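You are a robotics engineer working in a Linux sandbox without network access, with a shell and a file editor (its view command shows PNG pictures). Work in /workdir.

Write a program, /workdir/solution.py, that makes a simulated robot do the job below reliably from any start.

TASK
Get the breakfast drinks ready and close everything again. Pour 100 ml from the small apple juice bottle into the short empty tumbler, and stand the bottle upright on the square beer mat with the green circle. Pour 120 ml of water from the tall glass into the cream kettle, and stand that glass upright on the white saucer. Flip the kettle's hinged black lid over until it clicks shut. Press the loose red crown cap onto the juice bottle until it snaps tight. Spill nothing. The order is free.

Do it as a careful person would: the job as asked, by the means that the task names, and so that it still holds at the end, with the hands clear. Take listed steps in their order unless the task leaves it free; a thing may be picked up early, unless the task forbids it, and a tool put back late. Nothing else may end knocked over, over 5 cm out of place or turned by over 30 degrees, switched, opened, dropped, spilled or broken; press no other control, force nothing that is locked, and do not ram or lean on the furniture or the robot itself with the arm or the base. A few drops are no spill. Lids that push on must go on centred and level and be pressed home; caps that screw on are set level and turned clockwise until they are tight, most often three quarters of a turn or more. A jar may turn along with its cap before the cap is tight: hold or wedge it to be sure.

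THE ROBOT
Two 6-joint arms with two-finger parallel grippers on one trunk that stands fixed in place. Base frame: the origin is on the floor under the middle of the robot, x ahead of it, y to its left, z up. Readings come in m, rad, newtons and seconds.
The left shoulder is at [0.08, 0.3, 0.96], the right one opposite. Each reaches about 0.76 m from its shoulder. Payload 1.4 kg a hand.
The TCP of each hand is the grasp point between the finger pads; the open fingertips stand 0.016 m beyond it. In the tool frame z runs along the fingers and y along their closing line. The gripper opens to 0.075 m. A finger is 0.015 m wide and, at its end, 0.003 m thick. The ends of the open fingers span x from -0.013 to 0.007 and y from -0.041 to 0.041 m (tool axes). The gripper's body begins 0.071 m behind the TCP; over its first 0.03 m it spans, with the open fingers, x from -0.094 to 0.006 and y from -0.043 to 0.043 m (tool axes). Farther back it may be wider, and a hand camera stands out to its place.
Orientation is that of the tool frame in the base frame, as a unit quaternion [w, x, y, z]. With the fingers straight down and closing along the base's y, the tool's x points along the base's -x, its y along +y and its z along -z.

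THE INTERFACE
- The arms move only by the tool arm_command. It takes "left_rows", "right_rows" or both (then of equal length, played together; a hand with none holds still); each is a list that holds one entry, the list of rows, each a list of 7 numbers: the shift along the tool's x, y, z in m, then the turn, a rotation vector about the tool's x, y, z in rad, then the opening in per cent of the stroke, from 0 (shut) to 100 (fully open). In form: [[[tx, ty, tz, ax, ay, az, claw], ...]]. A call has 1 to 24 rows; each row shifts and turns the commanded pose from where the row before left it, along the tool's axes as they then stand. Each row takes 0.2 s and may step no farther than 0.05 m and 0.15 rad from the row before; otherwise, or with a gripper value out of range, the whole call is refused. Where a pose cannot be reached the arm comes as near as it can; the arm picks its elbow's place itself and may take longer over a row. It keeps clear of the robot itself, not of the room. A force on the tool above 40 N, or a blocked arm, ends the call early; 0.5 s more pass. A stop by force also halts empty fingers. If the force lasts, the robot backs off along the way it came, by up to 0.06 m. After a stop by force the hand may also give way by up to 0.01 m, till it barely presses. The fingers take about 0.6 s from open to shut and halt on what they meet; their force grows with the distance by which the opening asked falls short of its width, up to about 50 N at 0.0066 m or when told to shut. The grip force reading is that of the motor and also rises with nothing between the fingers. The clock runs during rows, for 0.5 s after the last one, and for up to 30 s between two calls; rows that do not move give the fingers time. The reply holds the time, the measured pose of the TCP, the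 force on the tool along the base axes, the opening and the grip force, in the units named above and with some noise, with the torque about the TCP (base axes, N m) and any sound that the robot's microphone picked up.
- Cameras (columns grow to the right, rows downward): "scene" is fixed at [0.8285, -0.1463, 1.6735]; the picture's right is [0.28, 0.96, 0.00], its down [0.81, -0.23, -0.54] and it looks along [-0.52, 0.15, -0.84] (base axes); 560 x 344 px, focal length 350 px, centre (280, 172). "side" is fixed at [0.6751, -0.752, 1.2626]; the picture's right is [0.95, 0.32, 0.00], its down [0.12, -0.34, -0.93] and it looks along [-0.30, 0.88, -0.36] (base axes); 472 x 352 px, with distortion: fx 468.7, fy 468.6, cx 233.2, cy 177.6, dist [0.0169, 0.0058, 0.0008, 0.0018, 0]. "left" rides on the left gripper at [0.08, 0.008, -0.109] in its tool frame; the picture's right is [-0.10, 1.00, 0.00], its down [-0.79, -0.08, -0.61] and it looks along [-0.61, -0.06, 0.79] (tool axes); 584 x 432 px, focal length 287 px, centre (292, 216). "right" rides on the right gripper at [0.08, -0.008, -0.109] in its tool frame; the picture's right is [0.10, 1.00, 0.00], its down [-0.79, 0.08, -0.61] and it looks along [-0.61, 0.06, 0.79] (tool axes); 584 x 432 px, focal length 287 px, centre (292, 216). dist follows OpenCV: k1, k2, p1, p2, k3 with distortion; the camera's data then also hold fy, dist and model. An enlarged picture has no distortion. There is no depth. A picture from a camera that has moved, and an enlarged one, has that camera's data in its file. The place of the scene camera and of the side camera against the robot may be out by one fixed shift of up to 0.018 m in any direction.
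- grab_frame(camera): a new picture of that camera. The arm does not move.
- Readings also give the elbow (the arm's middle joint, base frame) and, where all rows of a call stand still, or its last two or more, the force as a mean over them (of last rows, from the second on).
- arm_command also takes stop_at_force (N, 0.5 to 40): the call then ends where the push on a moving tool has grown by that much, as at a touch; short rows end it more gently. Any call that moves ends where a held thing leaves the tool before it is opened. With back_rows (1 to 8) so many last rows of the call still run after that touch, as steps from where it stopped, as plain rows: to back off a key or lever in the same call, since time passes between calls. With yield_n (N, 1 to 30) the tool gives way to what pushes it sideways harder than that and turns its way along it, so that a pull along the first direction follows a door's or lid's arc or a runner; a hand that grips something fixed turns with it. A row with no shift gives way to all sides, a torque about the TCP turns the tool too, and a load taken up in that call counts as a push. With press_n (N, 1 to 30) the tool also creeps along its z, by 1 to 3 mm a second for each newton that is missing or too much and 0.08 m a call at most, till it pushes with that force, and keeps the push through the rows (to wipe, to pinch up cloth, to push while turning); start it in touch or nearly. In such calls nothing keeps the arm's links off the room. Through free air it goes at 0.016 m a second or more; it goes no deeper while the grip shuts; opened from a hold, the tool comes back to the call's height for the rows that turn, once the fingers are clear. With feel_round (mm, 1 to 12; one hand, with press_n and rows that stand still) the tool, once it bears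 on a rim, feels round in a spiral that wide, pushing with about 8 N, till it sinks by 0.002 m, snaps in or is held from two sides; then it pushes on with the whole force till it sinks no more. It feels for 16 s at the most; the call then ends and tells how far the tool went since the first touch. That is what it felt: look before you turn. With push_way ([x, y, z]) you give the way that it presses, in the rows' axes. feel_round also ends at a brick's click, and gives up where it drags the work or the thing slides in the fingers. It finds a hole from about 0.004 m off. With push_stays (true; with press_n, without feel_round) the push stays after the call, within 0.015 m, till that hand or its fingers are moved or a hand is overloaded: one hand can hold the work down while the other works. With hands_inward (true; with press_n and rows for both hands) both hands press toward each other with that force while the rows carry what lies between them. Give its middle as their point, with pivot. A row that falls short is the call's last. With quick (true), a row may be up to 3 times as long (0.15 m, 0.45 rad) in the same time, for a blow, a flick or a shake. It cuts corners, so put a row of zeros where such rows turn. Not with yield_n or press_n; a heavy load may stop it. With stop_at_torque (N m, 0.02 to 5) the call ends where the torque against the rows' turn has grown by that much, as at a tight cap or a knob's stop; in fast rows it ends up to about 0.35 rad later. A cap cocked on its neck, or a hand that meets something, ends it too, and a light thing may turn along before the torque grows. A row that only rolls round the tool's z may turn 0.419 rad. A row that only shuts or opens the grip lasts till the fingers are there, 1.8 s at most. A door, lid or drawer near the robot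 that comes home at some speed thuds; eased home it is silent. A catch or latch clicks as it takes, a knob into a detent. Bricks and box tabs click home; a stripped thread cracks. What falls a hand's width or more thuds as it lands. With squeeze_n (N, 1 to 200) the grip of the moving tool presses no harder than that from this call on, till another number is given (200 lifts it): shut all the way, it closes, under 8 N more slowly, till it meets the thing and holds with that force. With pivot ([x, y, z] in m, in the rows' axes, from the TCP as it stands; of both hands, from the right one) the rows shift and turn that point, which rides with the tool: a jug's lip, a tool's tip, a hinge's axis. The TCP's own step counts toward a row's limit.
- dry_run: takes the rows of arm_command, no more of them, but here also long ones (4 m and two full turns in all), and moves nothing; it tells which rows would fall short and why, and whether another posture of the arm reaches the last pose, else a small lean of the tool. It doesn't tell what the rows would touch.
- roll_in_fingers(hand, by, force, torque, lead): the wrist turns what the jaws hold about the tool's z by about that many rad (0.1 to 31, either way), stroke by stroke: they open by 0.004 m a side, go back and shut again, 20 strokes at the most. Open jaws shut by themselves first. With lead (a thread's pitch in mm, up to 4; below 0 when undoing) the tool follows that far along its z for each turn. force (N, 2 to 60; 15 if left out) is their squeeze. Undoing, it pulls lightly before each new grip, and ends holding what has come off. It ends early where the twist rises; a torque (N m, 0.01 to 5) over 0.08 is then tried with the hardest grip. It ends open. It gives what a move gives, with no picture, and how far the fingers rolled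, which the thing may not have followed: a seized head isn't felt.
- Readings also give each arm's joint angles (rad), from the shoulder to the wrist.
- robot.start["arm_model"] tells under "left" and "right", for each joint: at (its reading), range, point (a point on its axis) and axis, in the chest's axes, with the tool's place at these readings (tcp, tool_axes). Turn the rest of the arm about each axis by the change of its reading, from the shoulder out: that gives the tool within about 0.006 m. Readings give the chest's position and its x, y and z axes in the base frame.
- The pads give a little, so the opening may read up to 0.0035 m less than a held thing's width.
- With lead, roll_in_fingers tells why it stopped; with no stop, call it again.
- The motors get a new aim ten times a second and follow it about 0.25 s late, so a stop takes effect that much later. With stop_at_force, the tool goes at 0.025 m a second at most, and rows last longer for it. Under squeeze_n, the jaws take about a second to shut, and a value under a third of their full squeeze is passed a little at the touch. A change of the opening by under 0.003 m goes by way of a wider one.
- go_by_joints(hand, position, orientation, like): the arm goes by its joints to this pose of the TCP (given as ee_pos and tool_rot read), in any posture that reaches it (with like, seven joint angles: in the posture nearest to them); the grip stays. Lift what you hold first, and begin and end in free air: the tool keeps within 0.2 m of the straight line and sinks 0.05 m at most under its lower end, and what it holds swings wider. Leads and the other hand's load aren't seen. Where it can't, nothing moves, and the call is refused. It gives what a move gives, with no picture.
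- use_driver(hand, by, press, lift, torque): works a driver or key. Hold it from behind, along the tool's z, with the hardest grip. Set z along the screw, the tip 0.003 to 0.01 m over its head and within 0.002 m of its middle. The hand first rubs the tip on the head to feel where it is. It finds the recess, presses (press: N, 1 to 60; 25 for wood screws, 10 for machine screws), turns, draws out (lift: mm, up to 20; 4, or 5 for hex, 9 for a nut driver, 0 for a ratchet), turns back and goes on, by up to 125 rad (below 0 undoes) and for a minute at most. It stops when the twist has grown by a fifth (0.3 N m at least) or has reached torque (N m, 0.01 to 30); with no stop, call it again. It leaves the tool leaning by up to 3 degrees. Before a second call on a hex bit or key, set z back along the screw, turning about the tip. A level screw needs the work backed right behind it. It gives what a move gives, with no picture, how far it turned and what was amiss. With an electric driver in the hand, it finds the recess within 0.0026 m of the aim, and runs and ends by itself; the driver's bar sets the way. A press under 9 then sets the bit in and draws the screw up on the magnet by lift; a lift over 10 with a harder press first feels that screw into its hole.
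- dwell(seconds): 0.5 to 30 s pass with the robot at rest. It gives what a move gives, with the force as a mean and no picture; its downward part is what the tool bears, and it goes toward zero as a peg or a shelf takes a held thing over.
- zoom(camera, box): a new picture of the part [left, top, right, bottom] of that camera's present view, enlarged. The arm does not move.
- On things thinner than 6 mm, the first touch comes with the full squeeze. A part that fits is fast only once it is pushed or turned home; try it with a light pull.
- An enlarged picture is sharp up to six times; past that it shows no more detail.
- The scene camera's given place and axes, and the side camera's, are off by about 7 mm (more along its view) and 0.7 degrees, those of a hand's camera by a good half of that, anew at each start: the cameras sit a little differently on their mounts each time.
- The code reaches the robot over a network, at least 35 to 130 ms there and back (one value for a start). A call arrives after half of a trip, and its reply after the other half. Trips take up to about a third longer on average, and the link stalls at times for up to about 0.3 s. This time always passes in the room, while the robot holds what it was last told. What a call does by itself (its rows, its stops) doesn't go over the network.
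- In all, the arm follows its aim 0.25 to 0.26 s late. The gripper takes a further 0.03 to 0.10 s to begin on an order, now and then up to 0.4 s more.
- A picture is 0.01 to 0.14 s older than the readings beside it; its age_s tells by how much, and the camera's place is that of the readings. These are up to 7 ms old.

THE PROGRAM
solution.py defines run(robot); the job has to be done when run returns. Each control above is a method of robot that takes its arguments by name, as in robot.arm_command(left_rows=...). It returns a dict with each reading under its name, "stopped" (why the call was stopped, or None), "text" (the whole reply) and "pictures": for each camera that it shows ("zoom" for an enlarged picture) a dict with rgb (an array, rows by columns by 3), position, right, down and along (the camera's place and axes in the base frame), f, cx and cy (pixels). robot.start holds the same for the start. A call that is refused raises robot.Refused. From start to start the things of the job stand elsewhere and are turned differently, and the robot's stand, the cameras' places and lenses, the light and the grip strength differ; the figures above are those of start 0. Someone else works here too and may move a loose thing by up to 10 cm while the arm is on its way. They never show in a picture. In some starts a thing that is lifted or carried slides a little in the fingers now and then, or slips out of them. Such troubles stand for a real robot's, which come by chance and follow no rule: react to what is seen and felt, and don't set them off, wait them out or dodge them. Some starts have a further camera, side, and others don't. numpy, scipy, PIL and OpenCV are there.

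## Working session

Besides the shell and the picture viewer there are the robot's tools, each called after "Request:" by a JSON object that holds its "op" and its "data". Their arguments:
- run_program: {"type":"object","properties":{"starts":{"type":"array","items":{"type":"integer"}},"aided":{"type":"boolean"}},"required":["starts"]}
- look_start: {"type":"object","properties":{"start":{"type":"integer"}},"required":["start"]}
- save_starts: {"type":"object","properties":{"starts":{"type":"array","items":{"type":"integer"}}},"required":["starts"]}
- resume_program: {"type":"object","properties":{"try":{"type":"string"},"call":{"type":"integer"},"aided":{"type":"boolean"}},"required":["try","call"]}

Start 0 reads:
time: 0.0
left_ee_pos: [0.3991, 0.3002, 0.8854]
left_tool_rot: [0.004, 0.003, 1.0, 0.003]
left_contact_force: [0.7, 0.0, 1.0]
left_wrist_torque: [0.04, 0.01, -0.01]
left_width: 0.0749
left_finger_force: 0.0
left_joint angles: [0.002, 0.466, 0.0, 1.627, 1.042, 1.576, -0.003]
left_elbow: [0.1996, 0.2972, 1.1972]
right_ee_pos: [0.3064, -0.3005, 0.8845]
right_tool_rot: [0.002, 0.0, 1.0, 0.002]
right_contact_force: [-0.2, 0.1, 0.0]
right_wrist_torque: [0.01, 0.01, 0.03]
right_width: 0.075
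right_finger_force: 0.1
right_joint angles: [-0.003, 0.138, 0.0, 2.065, 0.934, 1.567, -0.003]
right_elbow: [0.1134, -0.2993, 1.2209]
chest position: [0.0003, 0.0, 0.9601]
chest axes: [[1.0, 0.0, 0.0], [0.0, 1.0, 0.0], [0.0, 0.0, 1.0]]
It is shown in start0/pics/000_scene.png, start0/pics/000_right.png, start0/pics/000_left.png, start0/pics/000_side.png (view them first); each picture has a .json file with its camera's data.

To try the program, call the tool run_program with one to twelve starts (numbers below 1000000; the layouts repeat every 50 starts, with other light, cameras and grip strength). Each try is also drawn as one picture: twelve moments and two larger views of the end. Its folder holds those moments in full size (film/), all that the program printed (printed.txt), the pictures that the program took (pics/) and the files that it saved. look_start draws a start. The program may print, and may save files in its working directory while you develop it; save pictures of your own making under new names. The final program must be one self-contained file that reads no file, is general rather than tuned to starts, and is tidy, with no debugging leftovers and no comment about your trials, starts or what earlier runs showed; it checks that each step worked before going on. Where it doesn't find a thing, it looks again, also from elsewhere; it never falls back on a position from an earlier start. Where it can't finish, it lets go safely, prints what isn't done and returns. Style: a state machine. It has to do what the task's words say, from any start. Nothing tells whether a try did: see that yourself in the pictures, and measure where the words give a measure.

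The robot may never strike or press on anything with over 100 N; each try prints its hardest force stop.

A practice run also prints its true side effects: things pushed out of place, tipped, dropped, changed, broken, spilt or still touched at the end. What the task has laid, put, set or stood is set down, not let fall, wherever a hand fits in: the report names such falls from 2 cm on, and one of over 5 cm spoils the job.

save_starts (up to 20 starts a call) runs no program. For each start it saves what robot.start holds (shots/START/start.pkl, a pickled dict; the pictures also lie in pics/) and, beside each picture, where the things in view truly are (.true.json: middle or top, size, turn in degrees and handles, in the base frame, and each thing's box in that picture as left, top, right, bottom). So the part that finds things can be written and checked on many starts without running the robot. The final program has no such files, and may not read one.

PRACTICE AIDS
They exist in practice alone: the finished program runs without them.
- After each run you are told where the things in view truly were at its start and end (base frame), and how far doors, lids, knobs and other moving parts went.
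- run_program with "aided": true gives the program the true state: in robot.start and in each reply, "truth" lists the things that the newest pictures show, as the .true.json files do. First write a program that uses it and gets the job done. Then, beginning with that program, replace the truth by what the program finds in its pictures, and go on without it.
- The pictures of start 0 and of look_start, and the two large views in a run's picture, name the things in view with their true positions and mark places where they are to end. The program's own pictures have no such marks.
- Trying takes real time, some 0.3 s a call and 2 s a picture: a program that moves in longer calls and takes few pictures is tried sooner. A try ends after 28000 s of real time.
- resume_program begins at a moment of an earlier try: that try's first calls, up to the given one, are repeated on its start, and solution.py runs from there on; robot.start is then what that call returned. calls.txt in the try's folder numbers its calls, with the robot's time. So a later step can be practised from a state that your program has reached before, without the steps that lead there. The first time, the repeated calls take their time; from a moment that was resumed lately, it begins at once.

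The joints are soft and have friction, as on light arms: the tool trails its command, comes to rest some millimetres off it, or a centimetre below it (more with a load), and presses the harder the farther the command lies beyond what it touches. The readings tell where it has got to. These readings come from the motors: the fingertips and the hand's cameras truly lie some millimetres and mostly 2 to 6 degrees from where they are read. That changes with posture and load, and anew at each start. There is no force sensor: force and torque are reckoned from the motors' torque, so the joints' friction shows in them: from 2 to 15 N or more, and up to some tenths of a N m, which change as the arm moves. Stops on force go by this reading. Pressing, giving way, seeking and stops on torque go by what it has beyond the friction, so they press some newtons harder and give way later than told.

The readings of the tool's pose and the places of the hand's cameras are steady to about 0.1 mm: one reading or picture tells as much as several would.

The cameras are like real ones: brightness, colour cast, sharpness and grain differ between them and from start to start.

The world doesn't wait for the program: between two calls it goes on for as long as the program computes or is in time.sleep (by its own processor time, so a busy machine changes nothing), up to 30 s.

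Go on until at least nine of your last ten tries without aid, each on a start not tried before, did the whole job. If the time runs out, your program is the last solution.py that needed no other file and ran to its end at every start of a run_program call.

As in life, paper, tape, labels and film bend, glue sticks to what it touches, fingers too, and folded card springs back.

```bash
cd /workdir; ls -laR . | head -50; cat start0/pics/*.json; nproc; free -g; python3 --version; python3 -c "import numpy, scipy, cv2, PIL; print(numpy.__version__, scipy.__version__, cv2.__version__, PIL.__version__)"; pip list 2>/dev/null
```

```text
.:
total 16
drwxr-xr-x  4 agent agent 4096 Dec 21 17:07 .
drwxr-xr-x 22 root  root  4096 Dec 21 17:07 ..
drwxr-xr-x  2 agent agent 4096 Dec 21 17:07 pics
drwxr-xr-x  3 agent agent 4096 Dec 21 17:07 start0

./pics:
total 8
drwxr-xr-x 2 agent agent 4096 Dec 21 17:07 .
drwxr-xr-x 4 agent agent 4096 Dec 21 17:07 ..

./start0:
total 12
drwxr-xr-x 3 agent agent 4096 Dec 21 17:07 .
drwxr-xr-x 4 agent agent 4096 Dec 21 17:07 ..
drwxr-xr-x 2 agent agent 4096 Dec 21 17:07 pics

./start0/pics:
total 1212
drwxr-xr-x 2 agent agent   4096 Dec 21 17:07 .
drwxr-xr-x 3 agent agent   4096 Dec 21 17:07 ..
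-rw-r--r-- 1 agent agent    197 Jan  1  1970 000_left.json
-rw-r--r-- 1 agent agent 313124 Jan  1  1970 000_left.png
-rw-r--r-- 1 agent agent    197 Jan  1  1970 000_right.json
-rw-r--r-- 1 agent agent 329421 Jan  1  1970 000_right.png
-rw-r--r-- 1 agent agent    198 Jan  1  1970 000_scene.json
-rw-r--r-- 1 agent agent 313554 Jan  1  1970 000_scene.png
-rw-r--r-- 1 agent agent    273 Jan  1  1970 000_side.json
-rw-r--r-- 1 agent agent 253515 Jan  1  1970 000_side.png
{"position": [0.318, 0.3089, 0.9942], "right": [0.1057, 0.9943, 0.0059], "down": [0.7799, -0.0866, 0.6199], "along": [0.6169, -0.061, -0.7847], "f": 286.9, "cx": 292.0, "cy": 216.0, "age_s": 0.036}{"position": [0.2258, -0.3087, 0.9926], "right": [-0.0955, 0.9954, 0.0037], "down": [0.784, 0.073, 0.6165], "along": [0.6133, 0.0618, -0.7874], "f": 286.9, "cx": 292.0, "cy": 216.0, "age_s": 0.026}{"position": [0.8285, -0.1463, 1.6735], "right": [0.2794, 0.9602, 0.0], "down": [0.8073, -0.2349, -0.5415], "along": [-0.5199, 0.1513, -0.8407], "f": 350.2, "cx": 280.0, "cy": 172.0, "age_s": 0.098}{"position": [0.6751, -0.752, 1.2626], "right": [0.9462, 0.3235, 0.0], "down": [0.1159, -0.3389, -0.9337], "along": [-0.302, 0.8835, -0.3581], "f": 468.7, "cx": 233.2, "cy": 177.6, "fy": 468.6, "dist": [0.0169, 0.0058, 0.0008, 0.0018, 0], "model": "radial", "age_s": 0.074}2
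               total        used        free      shared  buff/cache   available
Mem:               3           0           3           0           0           3
Swap:              0           0           0
Python 3.13.15
2.3.5 1.16.1 4.12.0 12.3.0
```

View /workdir/start0/pics/000_scene.png

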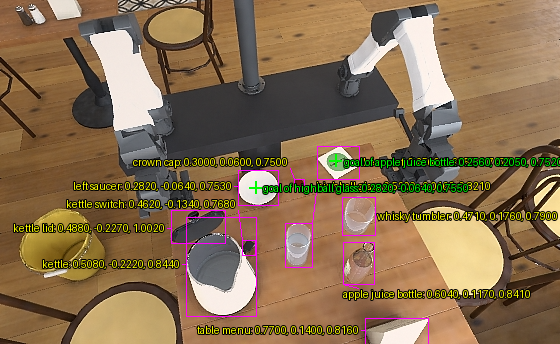

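View /workdir/start0/pics/000_right.png

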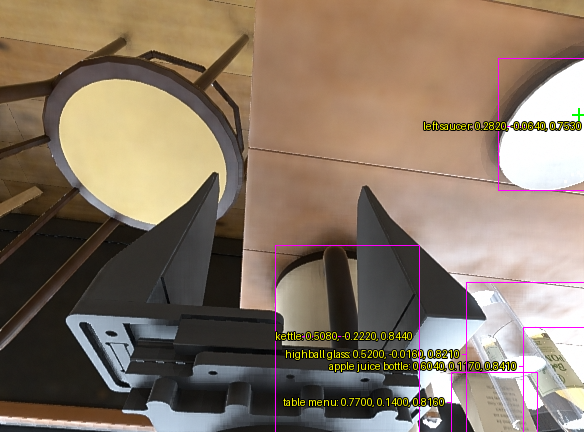

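View /workdir/start0/pics/000_left.png

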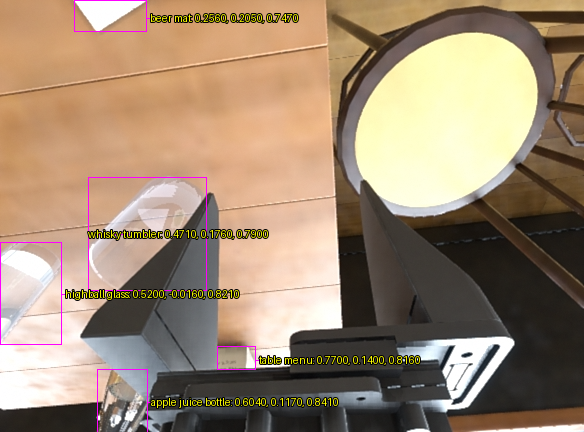

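View /workdir/start0/pics/000_side.png

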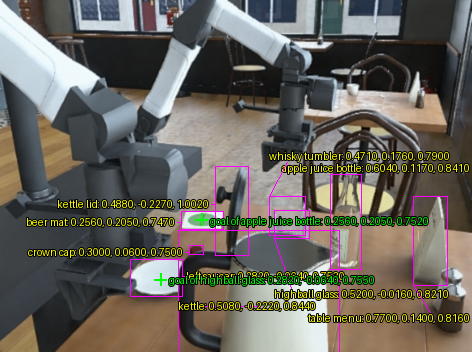

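Request:
{"op": "save_starts", "data": {"starts": [0,1,2,3,4,5,6,7,8,9,10,11,12,13,14,15,16,17,18,19]}}

```text
shots/0: start.pkl, pics/000_scene.true.json, pics/000_right.true.json, pics/000_left.true.json, pics/000_side.true.json
shots/1: start.pkl, pics/000_scene.true.json, pics/000_right.true.json, pics/000_left.true.json, pics/000_side.true.json
shots/2: start.pkl, pics/000_scene.true.json, pics/000_right.true.json, pics/000_left.true.json, pics/000_side.true.json
shots/3: start.pkl, pics/000_scene.true.json, pics/000_right.true.json, pics/000_left.true.json, pics/000_side.true.json
shots/4: start.pkl, pics/000_scene.true.json, pics/000_right.true.json, pics/000_left.true.json, pics/000_side.true.json
shots/5: start.pkl, pics/000_scene.true.json, pics/000_right.true.json, pics/000_left.true.json, pics/000_side.true.json
shots/6: start.pkl, pics/000_scene.true.json, pics/000_right.true.json, pics/000_left.true.json, pics/000_side.true.json
shots/7: start.pkl, pics/000_scene.true.json, pics/000_right.true.json, pics/000_left.true.json, pics/000_side.true.json
shots/8: start.pkl, pics/000_scene.true.json, pics/000_right.true.json, pics/000_left.true.json, pics/000_side.true.json
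shots/9: start.pkl, pics/000_scene.true.json, pics/000_right.true.json, pics/000_left.true.json, pics/000_side.true.json
shots/10: start.pkl, pics/000_scene.true.json, pics/000_right.true.json, pics/000_left.true.json, pics/000_side.true.json
shots/11: start.pkl, pics/000_scene.true.json, pics/000_right.true.json, pics/000_left.true.json, pics/000_side.true.json
shots/12: start.pkl, pics/000_scene.true.json, pics/000_right.true.json, pics/000_left.true.json, pics/000_side.true.json
shots/13: start.pkl, pics/000_scene.true.json, pics/000_right.true.json, pics/000_left.true.json, pics/000_side.true.json
shots/14: start.pkl, pics/000_scene.true.json, pics/000_right.true.json, pics/000_left.true.json, pics/000_side.true.json
shots/15: start.pkl, pics/000_scene.true.json, pics/000_right.true.json, pics/000_left.true.json, pics/000_side.true.json
shots/16: start.pkl, pics/000_scene.true.json, pics/000_right.true.json, pics/000_left.true.json, pics/000_side.true.json
shots/17: start.pkl, pics/000_scene.true.json, pics/000_right.true.json, pics/000_left.true.json, pics/000_side.true.json
shots/18: start.pkl, pics/000_scene.true.json, pics/000_right.true.json, pics/000_left.true.json, pics/000_side.true.json
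shots/19: start.pkl, pics/000_scene.true.json, pics/000_right.true.json, pics/000_left.true.json, pics/000_side.true.json
```

```bash
cd /workdir; ls -la shots/0 shots/0/pics; cat shots/0/pics/000_scene.true.json; echo; python3 -c "
import pickle
d=pickle.load(open('shots/0/start.pkl','rb'))
for k,v in d.items():
    if k=='pictures':
        for c,p in v.items(): print(c,{a:(b if a!='rgb' else b.shape) for a,b in p.items()})
    else: print(k,':',v)
"
```

```text
shots/0:
total 2548
drwxr-xr-x  3 agent agent    4096 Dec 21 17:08 .
drwxr-xr-x 22 agent agent    4096 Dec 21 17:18 ..
drwxr-xr-x  2 agent agent    4096 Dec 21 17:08 pics
-rw-r--r--  1 agent agent 2595256 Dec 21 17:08 start.pkl

shots/0/pics:
total 1212
drwxr-xr-x 2 agent agent   4096 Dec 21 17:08 .
drwxr-xr-x 3 agent agent   4096 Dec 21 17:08 ..
-rw-r--r-- 1 agent agent    197 Jan  1  1970 000_left.json
-rw-r--r-- 1 agent agent 318640 Jan  1  1970 000_left.png
-rw-r--r-- 1 agent agent   1763 Jan  1  1970 000_left.true.json
-rw-r--r-- 1 agent agent    197 Jan  1  1970 000_right.json
-rw-r--r-- 1 agent agent 335001 Jan  1  1970 000_right.png
-rw-r--r-- 1 agent agent   1771 Jan  1  1970 000_right.true.json
-rw-r--r-- 1 agent agent    198 Jan  1  1970 000_scene.json
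-rw-r--r-- 1 agent agent 306677 Jan  1  1970 000_scene.png
-rw-r--r-- 1 agent agent   1917 Jan  1  1970 000_scene.true.json
-rw-r--r-- 1 agent agent    273 Jan  1  1970 000_side.json
-rw-r--r-- 1 agent agent 237445 Jan  1  1970 000_side.png
-rw-r--r-- 1 agent agent   1888 Jan  1  1970 000_side.true.json
{"time_s": 0.0, "things": [{"name": "apple juice bottle", "centre": [0.604, 0.117, 0.841], "size": [0.056, 0.056, 0.19], "yaw": -54.0, "tilt": 0, "foot_top_z": [0.746, 0.936], "box": [343, 242, 374, 284]}, {"name": "whisky tumbler", "centre": [0.471, 0.176, 0.79], "size": [0.078, 0.079, 0.088], "yaw": 65.0, "tilt": 0, "foot_top_z": [0.746, 0.834], "box": [342, 197, 375, 235]}, {"name": "beer mat", "centre": [0.256, 0.205, 0.747], "size": [0.095, 0.095, 0.003], "yaw": -73.0, "tilt": 0, "foot_top_z": [0.746, 0.749], "box": [317, 146, 359, 179]}, {"name": "highball glass", "centre": [0.52, -0.016, 0.821], "size": [0.06, 0.061, 0.15], "yaw": -1.0, "tilt": 0, "foot_top_z": [0.746, 0.896], "box": [285, 223, 312, 267]}, {"name": "kettle", "centre": [0.508, -0.222, 0.844], "size": [0.219, 0.156, 0.196], "yaw": -166.0, "tilt": 0, "foot_top_z": [0.746, 0.942], "handles": [[0.418, -0.244, 0.859]], "box": [186, 217, 256, 316]}, {"name": "left saucer", "centre": [0.282, -0.064, 0.753], "size": [0.12, 0.12, 0.014], "yaw": 93.0, "tilt": 0, "foot_top_z": [0.746, 0.76], "box": [238, 170, 278, 205]}, {"name": "kettle lid", "centre": [0.488, -0.227, 1.002], "handles": [[0.467, -0.232, 1.022]], "moves": "turns", "axis": [0.24, -0.97, 0.0], "pivot": [0.479, -0.229, 0.945], "now": 81.8, "shut_open": [0.0, 82.0], "box": [171, 210, 225, 243]}, {"name": "kettle switch", "centre": [0.462, -0.134, 0.768], "handles": [[0.458, -0.13, 0.772]], "moves": "turns", "axis": [-0.72, -0.69, 0.0], "pivot": [0.489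, -0.162, 0.768], "now": 0.0, "shut_open": [0.0, 14.0], "box": [242, 240, 255, 255]}, {"name": "crown cap", "centre": [0.3, 0.06, 0.75], "size": [0.03, 0.029, 0.008], "yaw": 90.0, "tilt": 0, "foot_top_z": [0.746, 0.754], "box": [294, 179, 304, 188]}, {"name": "table menu", "centre": [0.77, 0.14, 0.816], "size": [0.1, 0.06, 0.14], "yaw": -90.0, "tilt": 0, "foot_top_z": [0.746, 0.886], "box": [365, 318, 428, 344]}]}
stopped : None
text : time: 0.0
left_ee_pos: [0.3991, 0.3002, 0.8854]
left_tool_rot: [0.004, 0.003, 1.0, 0.003]
left_contact_force: [0.7, 0.0, 1.0]
left_wrist_torque: [0.04, 0.01, -0.01]
left_width: 0.0749
left_finger_force: 0.0
left_joint angles: [0.002, 0.466, 0.0, 1.627, 1.042, 1.576, -0.003]
left_elbow: [0.1996, 0.2972, 1.1972]
right_ee_pos: [0.3064, -0.3005, 0.8845]
right_tool_rot: [0.002, 0.0, 1.0, 0.002]
right_contact_force: [-0.2, 0.1, 0.0]
right_wrist_torque: [0.01, 0.01, 0.03]
right_width: 0.075
right_finger_force: 0.1
right_joint angles: [-0.003, 0.138, 0.0, 2.065, 0.934, 1.567, -0.003]
right_elbow: [0.1134, -0.2993, 1.2209]
chest position: [0.0003, 0.0, 0.9601]
chest axes: [[1.0, 0.0, 0.0], [0.0, 1.0, 0.0], [0.0, 0.0, 1.0]]
time : 0.0
left_ee_pos : [0.3991, 0.3002, 0.8854]
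left_tool_rot : [0.004, 0.003, 1.0, 0.003]
left_contact_force : [0.7, 0.0, 1.0]
left_wrist_torque : [0.04, 0.01, -0.01]
left_width : 0.0749
left_finger_force : 0.0
left_joint angles : [0.002, 0.466, 0.0, 1.627, 1.042, 1.576, -0.003]
left_elbow : [0.1996, 0.2972, 1.1972]
right_ee_pos : [0.3064, -0.3005, 0.8845]
right_tool_rot : [0.002, 0.0, 1.0, 0.002]
right_contact_force : [-0.2, 0.1, 0.0]
right_wrist_torque : [0.01, 0.01, 0.03]
right_width : 0.075
right_finger_force : 0.1
right_joint angles : [-0.003, 0.138, 0.0, 2.065, 0.934, 1.567, -0.003]
right_elbow : [0.1134, -0.2993, 1.2209]
chest position : [0.0003, 0.0, 0.9601]
chest axes : [[1.0, 0.0, 0.0], [0.0, 1.0, 0.0], [0.0, 0.0, 1.0]]
scene {'position': array([ 0.8285, -0.1463,  1.6735]), 'right': array([0.2794, 0.9602, 0.    ]), 'down': array([ 0.8073, -0.2349, -0.5415]), 'along': array([-0.5199,  0.1513, -0.8407]), 'f': 350.2, 'cx': 280.0, 'cy': 172.0, 'age_s': 0.098, 'rgb': (344, 560, 3)}
right {'position': array([ 0.2258, -0.3087,  0.9926]), 'right': array([-0.0955,  0.9954,  0.0037]), 'down': array([0.784 , 0.073 , 0.6165]), 'along': array([ 0.6133,  0.0618, -0.7874]), 'f': 286.9, 'cx': 292.0, 'cy': 216.0, 'age_s': 0.026, 'rgb': (432, 584, 3)}
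left {'position': array([0.318 , 0.3089, 0.9942]), 'right': array([0.1057, 0.9943, 0.0059]), 'down': array([ 0.7799, -0.0866,  0.6199]), 'along': array([ 0.6169, -0.061 , -0.7847]), 'f': 286.9, 'cx': 292.0, 'cy': 216.0, 'age_s': 0.036, 'rgb': (432, 584, 3)}
side {'position': array([ 0.6751, -0.752 ,  1.2626]), 'right': array([0.9462, 0.3235, 0.    ]), 'down': array([ 0.1159, -0.3389, -0.9337]), 'along': array([-0.302 ,  0.8835, -0.3581]), 'f': 468.7, 'cx': 233.2, 'cy': 177.6, 'fy': 468.6, 'dist': array([0.0169, 0.0058, 0.0008, 0.0018, 0.    ]), 'model': 'radial', 'age_s': 0.074, 'rgb': (352, 472, 3)}
arm_model : {'left': {'at': [0.00262, 0.4653, 0.0, 1.6263, 1.04126, 1.57586, -0.00419], 'range': [[-2.58309, 3.01942], [-1.53589, 2.05949], [0.0, 0.0], [0.03491, 3.05433], [-1.53589, 1.53589], [0.03491, 3.10669], [-2.05949, 2.05949]], 'point': [[0.06, 0.3, -0.0409], [0.08, 0.2999, 0.0], [0.08, 0.2999, 0.0], [0.1984, 0.2996, 0.2359], [0.4408, 0.299, 0.1661], [0.481, 0.2989, 0.0924], [0.4418, 0.2992, 0.0568]], 'axis': [[0.0, 0.0, -1.0], [0.0026, 1.0, 0.0], [0.0, 0.0, 0.0], [0.0026, 1.0, 0.0], [0.0026, 1.0, 0.0], [1.0, -0.0026, 0.0088], [-0.0088, -0.005, 1.0]], 'slides': [False, False, False, False, False, False, False], 'tcp': [0.3989, 0.3001, -0.0746], 'tool_axes': [[-0.9999, 0.0068, -0.0087], [0.0068, 1.0, 0.0051], [0.0088, 0.005, -1.0]]}, 'right': {'at': [-0.00401, 0.13858, 0.0, 2.06525, 0.93445, 1.56661, -0.00384], 'range': [[-2.58309, 3.01942], [-1.53589, 2.05949], [0.0, 0.0], [0.03491, 3.05433], [-1.53589, 1.53589], [0.03491, 3.10669], [-2.05949, 2.05949]], 'point': [[0.06, -0.3, -0.0409], [0.08, -0.3001, 0.0], [0.08, -0.3001, 0.0], [0.1165, -0.3002, 0.2615], [0.3495, -0.3011, 0.1649], [0.3892, -0.3013, 0.0911], [0.3499, -0.301, 0.0556]], 'axis': [[0.0, 0.0, 1.0], [0.004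, 1.0, 0.0], [0.0, 0.0, 0.0], [0.004, 1.0, 0.0], [0.004, 1.0, 0.0], [-1.0, 0.004, -0.0035], [0.0035, 0.0042, -1.0]], 'slides': [False, False, False, False, False, False, False], 'tcp': [0.3063, -0.3004, -0.0755], 'tool_axes': [[-1.0, 0.0001, -0.0035], [0.0001, 1.0, 0.0042], [0.0035, 0.0042, -1.0]]}}
```

Request:
{"op": "save_starts", "data": {"starts": [20,21,22,23,24,25,26,27,28,29,30,31,32,33,34]}}

```text
shots/20: start.pkl, pics/000_scene.true.json, pics/000_right.true.json, pics/000_left.true.json, pics/000_side.true.json
shots/21: start.pkl, pics/000_scene.true.json, pics/000_right.true.json, pics/000_left.true.json, pics/000_side.true.json
shots/22: start.pkl, pics/000_scene.true.json, pics/000_right.true.json, pics/000_left.true.json, pics/000_side.true.json
shots/23: start.pkl, pics/000_scene.true.json, pics/000_right.true.json, pics/000_left.true.json, pics/000_side.true.json
shots/24: start.pkl, pics/000_scene.true.json, pics/000_right.true.json, pics/000_left.true.json, pics/000_side.true.json
shots/25: start.pkl, pics/000_scene.true.json, pics/000_right.true.json, pics/000_left.true.json, pics/000_side.true.json
shots/26: start.pkl, pics/000_scene.true.json, pics/000_right.true.json, pics/000_left.true.json, pics/000_side.true.json
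shots/27: start.pkl, pics/000_scene.true.json, pics/000_right.true.json, pics/000_left.true.json, pics/000_side.true.json
shots/28: start.pkl, pics/000_scene.true.json, pics/000_right.true.json, pics/000_left.true.json, pics/000_side.true.json
shots/29: start.pkl, pics/000_scene.true.json, pics/000_right.true.json, pics/000_left.true.json, pics/000_side.true.json
shots/30: start.pkl, pics/000_scene.true.json, pics/000_right.true.json, pics/000_left.true.json, pics/000_side.true.json
shots/31: start.pkl, pics/000_scene.true.json, pics/000_right.true.json, pics/000_left.true.json, pics/000_side.true.json
shots/32: start.pkl, pics/000_scene.true.json, pics/000_right.true.json, pics/000_left.true.json, pics/000_side.true.json
shots/33: start.pkl, pics/000_scene.true.json, pics/000_right.true.json, pics/000_left.true.json, pics/000_side.true.json
shots/34: start.pkl, pics/000_scene.true.json, pics/000_right.true.json, pics/000_left.true.json, pics/000_side.true.json
```

```bash
cd /workdir; mkdir -p tools view; cat > tools/mont.py <<'E'
import sys
from PIL import Image, ImageDraw
def mont(paths, out, cols=3, scale=1.0, labels=None):
    ims=[Image.open(p).convert('RGB') if isinstance(p,str) else Image.fromarray(p) for p in paths]
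    ims=[i.resize((int(i.width*scale),int(i.height*scale)),Image.LANCZOS) for i in ims]
    w=max(i.width for i in ims);h=max(i.height for i in ims)
    rows=(len(ims)+cols-1)//cols
    M=Image.new('RGB',(w*cols,h*rows))
    for k,i in enumerate(ims):
        M.paste(i,((k%cols)*w,(k//cols)*h))
        t=labels[k] if labels else (paths[k][-30:] if isinstance(paths[k],str) else str(k))
        d=ImageDraw.Draw(M); d.rectangle([(k%cols)*w,(k//cols)*h,(k%cols)*w+6*len(str(t))+4,(k//cols)*h+12],fill=(0,0,0)); d.text(((k%cols)*w+2,(k//cols)*h),str(t),fill=(255,255,0))
    M.save(out)
if __name__=='__main__':
    mont(sys.argv[4:],sys.argv[1],int(sys.argv[2]),float(sys.argv[3]))
E
python3 tools/mont.py view/a.png 3 1 $(for i in 0 1 2 3 4 5 6 7 8 9 10 11; do echo shots/$i/pics/000_scene.png; done)
python3 - <<'E'
import json,pickle,glob
import numpy as np
for s in range(35):
    T={}
    for f in glob.glob(f'shots/{s}/pics/*.true.json'):
        for t in json.load(open(f))['things']: T[t['name']]=t
    d=pickle.load(open(f'shots/{s}/start.pkl','rb'))
    print(s, list(d['pictures']), 'chest',d['chest position'], 'L',d['left_ee_pos'],'R',d['right_ee_pos'])
    for n in sorted(T):
        t=T[n]
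        print('    ',n,t['centre'],t.get('size'),t.get('yaw'),t.get('now',''),t.get('foot_top_z',''))
    if s>5: break
E
```

```text
0 ['scene', 'right', 'left', 'side'] chest [0.0003, 0.0, 0.9601] L [0.3991, 0.3002, 0.8854] R [0.3064, -0.3005, 0.8845]
     apple juice bottle [0.604, 0.117, 0.841] [0.056, 0.056, 0.19] -54.0  [0.746, 0.936]
     beer mat [0.256, 0.205, 0.747] [0.095, 0.095, 0.003] -73.0  [0.746, 0.749]
     crown cap [0.3, 0.06, 0.75] [0.03, 0.029, 0.008] 90.0  [0.746, 0.754]
     highball glass [0.52, -0.016, 0.821] [0.06, 0.061, 0.15] -1.0  [0.746, 0.896]
     kettle [0.508, -0.222, 0.844] [0.219, 0.156, 0.196] -166.0  [0.746, 0.942]
     kettle lid [0.488, -0.227, 1.002] None None 81.8 
     kettle switch [0.462, -0.134, 0.768] None None 0.0 
     left saucer [0.282, -0.064, 0.753] [0.12, 0.12, 0.014] 93.0  [0.746, 0.76]
     table menu [0.77, 0.14, 0.816] [0.1, 0.06, 0.14] -90.0  [0.746, 0.886]
     whisky tumbler [0.471, 0.176, 0.79] [0.078, 0.079, 0.088] 65.0  [0.746, 0.834]
1 ['scene', 'right', 'left', 'side'] chest [-0.0002, 0.0001, 0.96] L [0.3986, 0.2975, 0.8848] R [0.3972, -0.2988, 0.8828]
     apple juice bottle [0.444, 0.188, 0.841] [0.056, 0.056, 0.19] -75.0  [0.746, 0.936]
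     beer mat [0.416, 0.303, 0.747] [0.095, 0.095, 0.003] -80.0  [0.746, 0.749]
     crown cap [0.3, 0.11, 0.75] [0.03, 0.029, 0.008] 90.0  [0.746, 0.754]
     highball glass [0.545, 0.047, 0.821] [0.06, 0.061, 0.15] -138.0  [0.746, 0.896]
     kettle [0.553, -0.143, 0.844] [0.219, 0.156, 0.196] 23.0  [0.746, 0.942]
     kettle lid [0.573, -0.134, 1.002] None None 81.8 
     kettle switch [0.613, -0.222, 0.768] None None 0.0 
     left saucer [0.281, -0.187, 0.753] [0.12, 0.12, 0.014] -2.0  [0.746, 0.76]
     table menu [0.77, 0.19, 0.816] [0.1, 0.06, 0.14] -90.0  [0.746, 0.886]
     whisky tumbler [0.571, 0.162, 0.79] [0.078, 0.079, 0.088] 123.0  [0.746, 0.834]
2 ['scene', 'right', 'left', 'side'] chest [0.0001, 0.0001, 0.9598] L [0.3969, 0.3015, 0.8855] R [0.3974, -0.3009, 0.8843]
     apple juice bottle [0.693, 0.192, 0.841] [0.056, 0.056, 0.19] 73.0  [0.746, 0.936]
     beer mat [0.359, 0.298, 0.747] [0.095, 0.095, 0.003] -54.0  [0.746, 0.749]
     crown cap [0.35, 0.16, 0.75] [0.03, 0.029, 0.008] 90.0  [0.746, 0.754]
     highball glass [0.482, -0.016, 0.821] [0.06, 0.061, 0.15] 136.0  [0.746, 0.896]
     kettle [0.656, -0.026, 0.844] [0.219, 0.156, 0.196] 80.0  [0.746, 0.942]
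     kettle lid [0.659, -0.005, 1.002] None None 81.8 
     left saucer [0.33, 0.043, 0.753] [0.12, 0.12, 0.014] 162.0  [0.746, 0.76]
     table menu [0.82, 0.24, 0.816] [0.1, 0.06, 0.14] -90.0  [0.746, 0.886]
     whisky tumbler [0.512, 0.363, 0.79] [0.078, 0.079, 0.088] 78.0  [0.746, 0.834]
3 ['scene', 'right', 'left', 'side'] chest [-0.0001, -0.0, 0.96] L [0.3975, 0.2996, 0.8851] R [0.3959, -0.3004, 0.8842]
     apple juice bottle [0.581, 0.209, 0.841] [0.056, 0.056, 0.19] -124.0  [0.746, 0.936]
     beer mat [0.383, 0.319, 0.747] [0.095, 0.095, 0.003] 109.0  [0.746, 0.749]
     crown cap [0.35, 0.16, 0.75] [0.03, 0.029, 0.008] 90.0  [0.746, 0.754]
     highball glass [0.427, 0.112, 0.821] [0.06, 0.061, 0.15] -32.0  [0.746, 0.896]
     kettle [0.544, -0.112, 0.844] [0.219, 0.156, 0.196] -176.0  [0.746, 0.942]
     kettle lid [0.522, -0.114, 1.002] None None 81.8 
     kettle switch [0.514, -0.017, 0.768] None None 0.0 
     left saucer [0.316, -0.094, 0.753] [0.12, 0.12, 0.014] 108.0  [0.746, 0.76]
     table menu [0.82, 0.24, 0.816] [0.1, 0.06, 0.14] -90.0  [0.746, 0.886]
     whisky tumbler [0.593, 0.385, 0.79] [0.078, 0.079, 0.088] -1.0  [0.746, 0.834]
4 ['scene', 'right', 'left', 'side'] chest [-0.0001, -0.0001, 0.96] L [0.394, 0.2993, 0.8882] R [0.3975, -0.2985, 0.884]
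     apple juice bottle [0.662, 0.174, 0.841] [0.056, 0.056, 0.19] -105.0  [0.746, 0.936]
     beer mat [0.466, 0.363, 0.747] [0.095, 0.095, 0.003] -87.0  [0.746, 0.749]
     crown cap [0.4, 0.16, 0.75] [0.03, 0.029, 0.008] 90.0  [0.746, 0.754]
     highball glass [0.531, 0.093, 0.821] [0.06, 0.061, 0.15] -111.0  [0.746, 0.896]
     kettle [0.623, -0.1, 0.844] [0.219, 0.156, 0.196] -94.0  [0.746, 0.942]
     kettle lid [0.622, -0.122, 1.002] None None 81.8 
     kettle switch [0.525, -0.118, 0.768] None None 0.0 
     left saucer [0.376, -0.077, 0.753] [0.12, 0.12, 0.014] 61.0  [0.746, 0.76]
     whisky tumbler [0.779, 0.357, 0.79] [0.078, 0.079, 0.088] -105.0  [0.746, 0.834]
5 ['scene', 'right', 'left', 'side'] chest [0.0001, 0.0, 0.96] L [0.3977, 0.3014, 0.8854] R [0.3974, -0.3014, 0.8845]
     apple juice bottle [0.667, 0.086, 0.841] [0.056, 0.056, 0.19] 19.0  [0.746, 0.936]
     beer mat [0.486, 0.241, 0.747] [0.095, 0.095, 0.003] -104.0  [0.746, 0.749]
     crown cap [0.35, 0.11, 0.75] [0.03, 0.029, 0.008] 90.0  [0.746, 0.754]
     highball glass [0.537, 0.128, 0.821] [0.06, 0.061, 0.15] 74.0  [0.746, 0.896]
     kettle [0.621, -0.121, 0.844] [0.219, 0.156, 0.196] 128.0  [0.746, 0.942]
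     kettle lid [0.607, -0.104, 1.002] None None 81.8 
     kettle switch [0.683, -0.043, 0.768] None None 0.0 
     left saucer [0.322, -0.082, 0.753] [0.12, 0.12, 0.014] 18.0  [0.746, 0.76]
     table menu [0.82, 0.19, 0.816] [0.1, 0.06, 0.14] -90.0  [0.746, 0.886]
     whisky tumbler [0.694, 0.211, 0.79] [0.078, 0.079, 0.088] -106.0  [0.746, 0.834]
6 ['scene', 'right', 'left', 'side'] chest [-0.0001, 0.0002, 0.9599] L [0.3977, 0.2973, 0.8868] R [0.3996, -0.2998, 0.886]
     apple juice bottle [0.596, 0.129, 0.841] [0.056, 0.056, 0.19] 85.0  [0.746, 0.936]
     beer mat [0.432, 0.307, 0.747] [0.095, 0.095, 0.003] 86.0  [0.746, 0.749]
     crown cap [0.35, 0.11, 0.75] [0.03, 0.029, 0.008] 90.0  [0.746, 0.754]
     highball glass [0.375, -0.005, 0.821] [0.06, 0.061, 0.15] -11.0  [0.746, 0.896]
     kettle [0.632, -0.082, 0.844] [0.219, 0.156, 0.196] 112.0  [0.746, 0.942]
     kettle lid [0.624, -0.062, 1.002] None None 81.8 
     kettle switch [0.713, -0.024, 0.768] None None 0.0 
     left saucer [0.406, -0.133, 0.753] [0.12, 0.12, 0.014] -168.0  [0.746, 0.76]
     table menu [0.82, 0.19, 0.816] [0.1, 0.06, 0.14] -90.0  [0.746, 0.886]
     whisky tumbler [0.713, 0.333, 0.79] [0.078, 0.079, 0.088] 150.0  [0.746, 0.834]
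```

View /workdir/view/a.png

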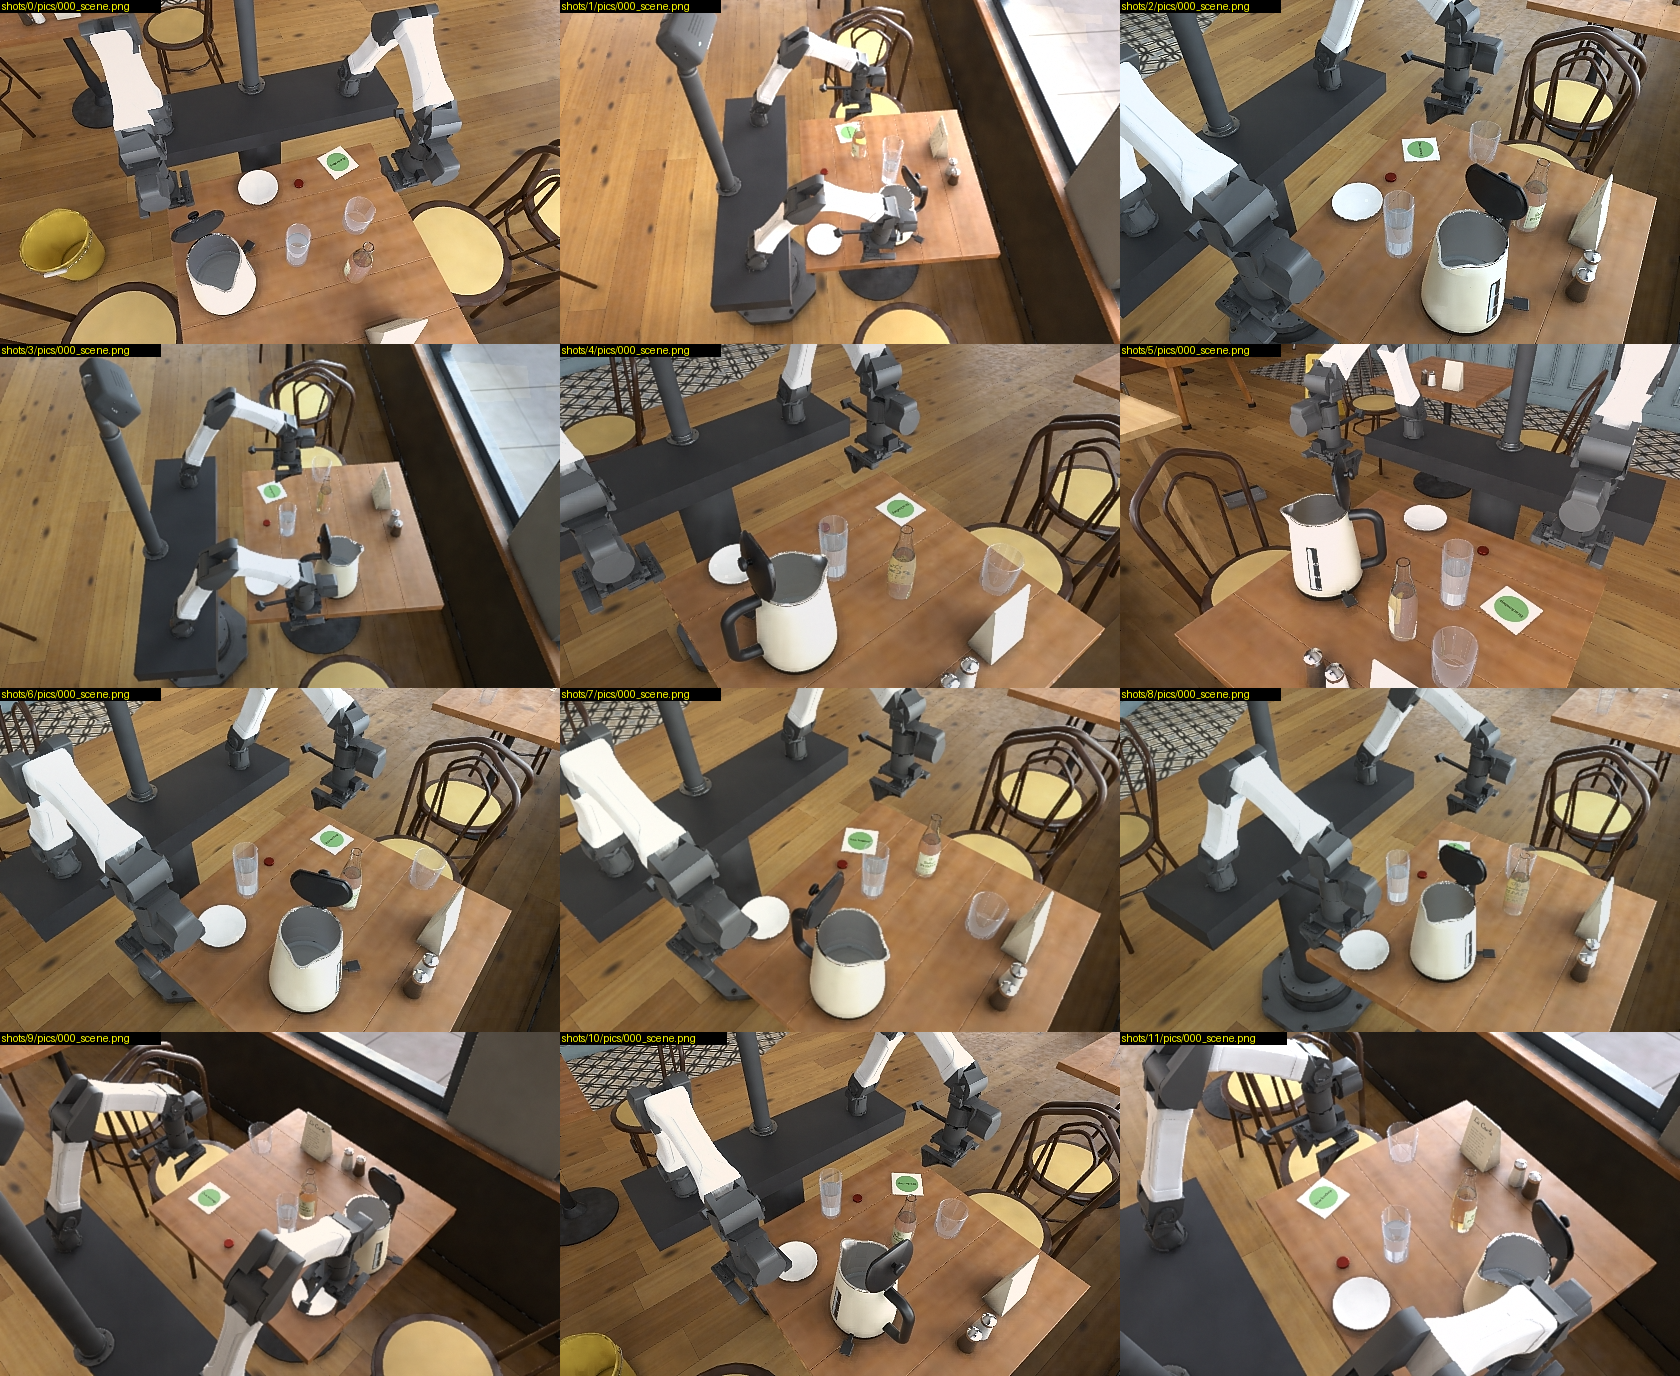

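```bash
cd /workdir; python3 tools/mont.py view/a.png 3 1 $(for i in 12 13 14 15 16 17 18 19 20 21 22 23; do echo shots/$i/pics/000_scene.png; done)
cat > tools/truth.py <<'E'
import json,pickle,glob
import numpy as np
def truth(s):
    T={}
    for f in glob.glob(f'/workdir/shots/{s}/pics/*.true.json'):
        for t in json.load(open(f))['things']: T[t['name']]=t
    return T
def start(s): return pickle.load(open(f'/workdir/shots/{s}/start.pkl','rb'))
E
python3 - <<'E'
import sys; sys.path.insert(0,'tools')
from truth import *
names=['apple juice bottle','whisky tumbler','beer mat','crown cap','highball glass','kettle','left saucer','table menu']
allnames=set()
for s in range(35):
    T=truth(s); d=start(s); allnames|=set(T)
    print(f'{s:2d}', len(d['pictures']), ' '.join((f"{n.split()[-1][:4]}({T[n]['centre'][0]:.2f},{T[n]['centre'][1]:5.2f})" if n in T else '      --        ') for n in names), T.get('kettle',{}).get('yaw'), T.get('kettle lid',{}).get('now'), T['apple juice bottle']['foot_top_z'], T['apple juice bottle']['size'][0], np.round(d['pictures']['scene']['position'],2), d['pictures']['scene']['f'], d['pictures']['left']['f'])
print(allnames)
E
```

```text
 0 4 bott(0.60, 0.12) tumb(0.47, 0.18) mat(0.26, 0.20) cap(0.30, 0.06) glas(0.52,-0.02) kett(0.51,-0.22) sauc(0.28,-0.06) menu(0.77, 0.14) -166.0 81.8 [0.746, 0.936] 0.056 [ 0.83 -0.15  1.67] 350.2 286.9
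 1 4 bott(0.44, 0.19) tumb(0.57, 0.16) mat(0.42, 0.30) cap(0.30, 0.11) glas(0.55, 0.05) kett(0.55,-0.14) sauc(0.28,-0.19) menu(0.77, 0.19) 23.0 81.8 [0.746, 0.936] 0.056 [ 0.29 -0.95  2.26] 472.6 286.9
 2 4 bott(0.69, 0.19) tumb(0.51, 0.36) mat(0.36, 0.30) cap(0.35, 0.16) glas(0.48,-0.02) kett(0.66,-0.03) sauc(0.33, 0.04) menu(0.82, 0.24) 80.0 81.8 [0.746, 0.936] 0.056 [ 0.77 -0.49  1.5 ] 427.3 286.9
 3 4 bott(0.58, 0.21) tumb(0.59, 0.39) mat(0.38, 0.32) cap(0.35, 0.16) glas(0.43, 0.11) kett(0.54,-0.11) sauc(0.32,-0.09) menu(0.82, 0.24) -176.0 81.8 [0.746, 0.936] 0.056 [ 0.3  -0.93  2.25] 472.6 286.9
 4 4 bott(0.66, 0.17) tumb(0.78, 0.36) mat(0.47, 0.36) cap(0.40, 0.16) glas(0.53, 0.09) kett(0.62,-0.10) sauc(0.38,-0.08)       --         -94.0 81.8 [0.746, 0.936] 0.056 [ 1.06 -0.3   1.54] 440.8 286.9
 5 4 bott(0.67, 0.09) tumb(0.69, 0.21) mat(0.49, 0.24) cap(0.35, 0.11) glas(0.54, 0.13) kett(0.62,-0.12) sauc(0.32,-0.08) menu(0.82, 0.19) 128.0 81.8 [0.746, 0.936] 0.056 [1.06 0.37 1.39] 379.1 286.9
 6 4 bott(0.60, 0.13) tumb(0.71, 0.33) mat(0.43, 0.31) cap(0.35, 0.11) glas(0.38,-0.01) kett(0.63,-0.08) sauc(0.41,-0.13) menu(0.82, 0.19) 112.0 81.8 [0.746, 0.936] 0.056 [ 0.85 -0.46  1.54] 388.4 286.9
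 7 4 bott(0.58, 0.23) tumb(0.78, 0.17) mat(0.38, 0.21) cap(0.40, 0.11) glas(0.52, 0.09) kett(0.59,-0.15) sauc(0.37,-0.14)       --         -174.0 81.8 [0.746, 0.936] 0.056 [ 0.85 -0.46  1.56] 401.8 286.9
 8 4 bott(0.67, 0.13) tumb(0.63, 0.27) mat(0.42, 0.26) cap(0.40, 0.11) glas(0.40,-0.01) kett(0.59,-0.08) sauc(0.43,-0.21)       --         90.0 81.8 [0.746, 0.936] 0.056 [ 0.93 -0.78  1.69] 472.6 286.9
 9 4 bott(0.65,-0.02) tumb(0.74, 0.28) mat(0.47, 0.24) cap(0.40, 0.06) glas(0.55,-0.03) kett(0.67,-0.23) sauc(0.45,-0.23)       --         -3.0 81.8 [0.746, 0.936] 0.056 [-0.06 -0.59  1.91] 472.6 286.9
10 4 bott(0.50, 0.10) tumb(0.55, 0.24) mat(0.35, 0.28) cap(0.30, 0.11) glas(0.29, 0.01) kett(0.61,-0.11) sauc(0.37,-0.17) menu(0.77, 0.19) 1.0 81.8 [0.746, 0.936] 0.056 [ 0.84 -0.37  1.56] 358.4 286.9
11 4 bott(0.64, 0.04) tumb(0.65, 0.31) mat(0.41, 0.30) cap(0.35, 0.11) glas(0.46, 0.06) kett(0.60,-0.18) sauc(0.33,-0.00) menu(0.82, 0.19) -11.0 81.8 [0.746, 0.936] 0.056 [ 0.15 -0.43  1.68] 472.6 286.9
12 4 bott(0.57, 0.11) tumb(0.56, 0.34) mat(0.31, 0.30) cap(0.35, 0.11) glas(0.58, 0.00) kett(0.63,-0.19) sauc(0.36,-0.17) menu(0.82, 0.19) -8.0 81.8 [0.746, 0.936] 0.056 [ 0.91 -0.47  1.53] 346.7 286.9
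13 4 bott(0.61, 0.21) tumb(0.71, 0.20) mat(0.31, 0.37) cap(0.35, 0.16) glas(0.52, 0.15) kett(0.60,-0.09) sauc(0.37,-0.01) menu(0.82, 0.24) -8.0 81.8 [0.746, 0.936] 0.056 [ 0.87 -0.58  1.4 ] 472.6 286.9
14 4 bott(0.47, 0.13) tumb(0.49, 0.26) mat(0.38, 0.25) cap(0.35, 0.06) glas(0.37,-0.03) kett(0.58,-0.10) sauc(0.32,-0.21)       --         32.0 81.8 [0.746, 0.936] 0.056 [ 0.36 -0.5   1.64] 415.9 286.9
15 4 bott(0.49, 0.04) tumb(0.70, 0.26) mat(0.39, 0.27) cap(0.35, 0.11) glas(0.60, 0.04) kett(0.68,-0.18) sauc(0.40,-0.19) menu(0.82, 0.19) -17.0 81.8 [0.746, 0.936] 0.056 [ 0.87 -0.32  1.69] 304.2 286.9
16 4 bott(0.63, 0.19) tumb(0.58, 0.33) mat(0.35, 0.31) cap(0.30, 0.16) glas(0.43, 0.08) kett(0.57,-0.07) sauc(0.28, 0.00) menu(0.77, 0.24) 179.0 81.8 [0.746, 0.936] 0.056 [-0.24 -0.88  2.13] 472.6 286.9
17 4 bott(0.61, 0.06) tumb(0.76, 0.27) mat(0.36, 0.23) cap(0.40, 0.11) glas(0.50, 0.14) kett(0.59,-0.19) sauc(0.36,-0.08)       --         -9.0 81.8 [0.746, 0.936] 0.056 [ 1.12 -0.71  2.26] 472.6 286.9
18 4 bott(0.71, 0.08) tumb(0.74, 0.27) mat(0.45, 0.31) cap(0.40, 0.11) glas(0.47, 0.08) kett(0.63,-0.09) sauc(0.37,-0.20)       --         -158.0 81.8 [0.746, 0.936] 0.056 [0.99 0.55 1.4 ] 374.9 286.9
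19 4 bott(0.48, 0.16) tumb(0.54, 0.26) mat(0.28, 0.20) cap(0.30, 0.06) glas(0.31,-0.05) kett(0.56,-0.17) sauc(0.28,-0.24) menu(0.77, 0.14) -14.0 81.8 [0.746, 0.936] 0.056 [ 0.75 -0.48  1.57] 352.8 286.9
20 4 bott(0.45, 0.24) tumb(0.60, 0.25) mat(0.34, 0.32) cap(0.35, 0.11) glas(0.48, 0.05) kett(0.64,-0.09) sauc(0.32,-0.03)       --         -103.0 81.8 [0.746, 0.936] 0.056 [0.75 0.41 1.68] 415.2 286.9
21 4 bott(0.62, 0.13) tumb(0.69, 0.37) mat(0.46, 0.23) cap(0.30, 0.16) glas(0.55, 0.11) kett(0.63,-0.09) sauc(0.27,-0.03) menu(0.77, 0.24) -4.0 81.8 [0.746, 0.936] 0.056 [ 0.07 -0.51  1.59] 472.6 286.9
22 4 bott(0.60, 0.10) tumb(0.61, 0.29) mat(0.38, 0.27) cap(0.40, 0.16) glas(0.54, 0.18) kett(0.61,-0.12) sauc(0.37,-0.10)       --         1.0 81.8 [0.746, 0.936] 0.056 [ 0.94 -0.64  1.8 ] 472.6 286.9
23 4 bott(0.57, 0.01) tumb(0.51, 0.14) mat(0.34, 0.20) cap(0.35, 0.06) glas(0.45,-0.01) kett(0.59,-0.19) sauc(0.33,-0.17)       --         171.0 81.8 [0.746, 0.936] 0.056 [ 1.05 -0.64  1.76] 472.6 286.9
24 4 bott(0.51, 0.17) tumb(0.47, 0.26) mat(0.32, 0.31) cap(0.30, 0.11) glas(0.39, 0.13) kett(0.50,-0.13) sauc(0.29,-0.22) menu(0.77, 0.19) 41.0 81.8 [0.746, 0.936] 0.056 [ 0.88 -0.32  1.53] 369.8 286.9
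25 4 bott(0.65, 0.04) tumb(0.53, 0.19) mat(0.32, 0.29) cap(0.35, 0.11) glas(0.53, 0.06) kett(0.59,-0.13) sauc(0.34,-0.10) menu(0.82, 0.19) -8.0 81.8 [0.746, 0.936] 0.056 [ 0.85 -0.18  1.67] 328.0 286.9
26 4 bott(0.45, 0.13) tumb(0.67, 0.27) mat(0.39, 0.26) cap(0.30, 0.06) glas(0.31,-0.05) kett(0.54,-0.24) sauc(0.29,-0.17) menu(0.77, 0.14) 176.0 81.8 [0.746, 0.936] 0.056 [ 0.81 -0.5   1.53] 363.9 286.9
27 4 bott(0.43, 0.08) tumb(0.61, 0.21) mat(0.33, 0.21) cap(0.30, 0.11) glas(0.35, 0.03) kett(0.58,-0.10) sauc(0.32,-0.15) menu(0.77, 0.19) 131.0 81.8 [0.746, 0.936] 0.056 [ 0.9  -0.37  1.51] 366.7 286.9
28 4 bott(0.52, 0.14) tumb(0.63, 0.27) mat(0.40, 0.31) cap(0.40, 0.11) glas(0.58, 0.05) kett(0.61,-0.17) sauc(0.37,-0.10)       --         -27.0 81.8 [0.746, 0.936] 0.056 [1.05 0.47 1.43] 411.1 286.9
29 4 bott(0.60, 0.19) tumb(0.55, 0.28) mat(0.40, 0.23) cap(0.35, 0.06) glas(0.62,-0.03) kett(0.56,-0.18) sauc(0.31,-0.23)       --         176.0 81.8 [0.746, 0.936] 0.056 [ 1.08 -0.63  1.69] 472.6 286.9
30 4 bott(0.51, 0.06) tumb(0.63, 0.30) mat(0.36, 0.24) cap(0.35, 0.11) glas(0.41, 0.01) kett(0.60,-0.14) sauc(0.38,-0.14) menu(0.82, 0.19) -16.0 81.8 [0.746, 0.936] 0.056 [ 0.87 -0.41  1.53] 357.1 286.9
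31 4 bott(0.68, 0.27) tumb(0.60, 0.38) mat(0.42, 0.38) cap(0.40, 0.16) glas(0.60, 0.08) kett(0.48,-0.14) sauc(0.38, 0.04)       --         -177.0 81.8 [0.746, 0.936] 0.056 [0.9  0.38 1.64] 351.4 286.9
32 4 bott(0.62,-0.03) tumb(0.57, 0.25) mat(0.38, 0.16) cap(0.35, 0.06) glas(0.50, 0.08) kett(0.59,-0.21) sauc(0.38,-0.13)       --         -78.0 81.8 [0.746, 0.936] 0.056 [1.12 0.61 1.73] 472.6 286.9
33 4 bott(0.56, 0.18) tumb(0.71, 0.25) mat(0.40, 0.28) cap(0.40, 0.11) glas(0.47, 0.01) kett(0.70,-0.14) sauc(0.36,-0.16)       --         -57.0 81.8 [0.746, 0.936] 0.056 [ 1.14 -0.19  1.53] 373.6 286.9
34 4 bott(0.60, 0.04) tumb(0.53, 0.32) mat(0.39, 0.23) cap(0.35, 0.11) glas(0.36, 0.03) kett(0.59,-0.10) sauc(0.32,-0.18) menu(0.82, 0.19) -178.0 81.8 [0.746, 0.936] 0.056 [ 1.15 -0.93  1.96] 472.6 286.9
{'table menu', 'left saucer', 'beer mat', 'apple juice bottle', 'highball glass', 'kettle lid', 'kettle', 'whisky tumbler', 'kettle switch', 'crown cap', 'salt cellar'}
```

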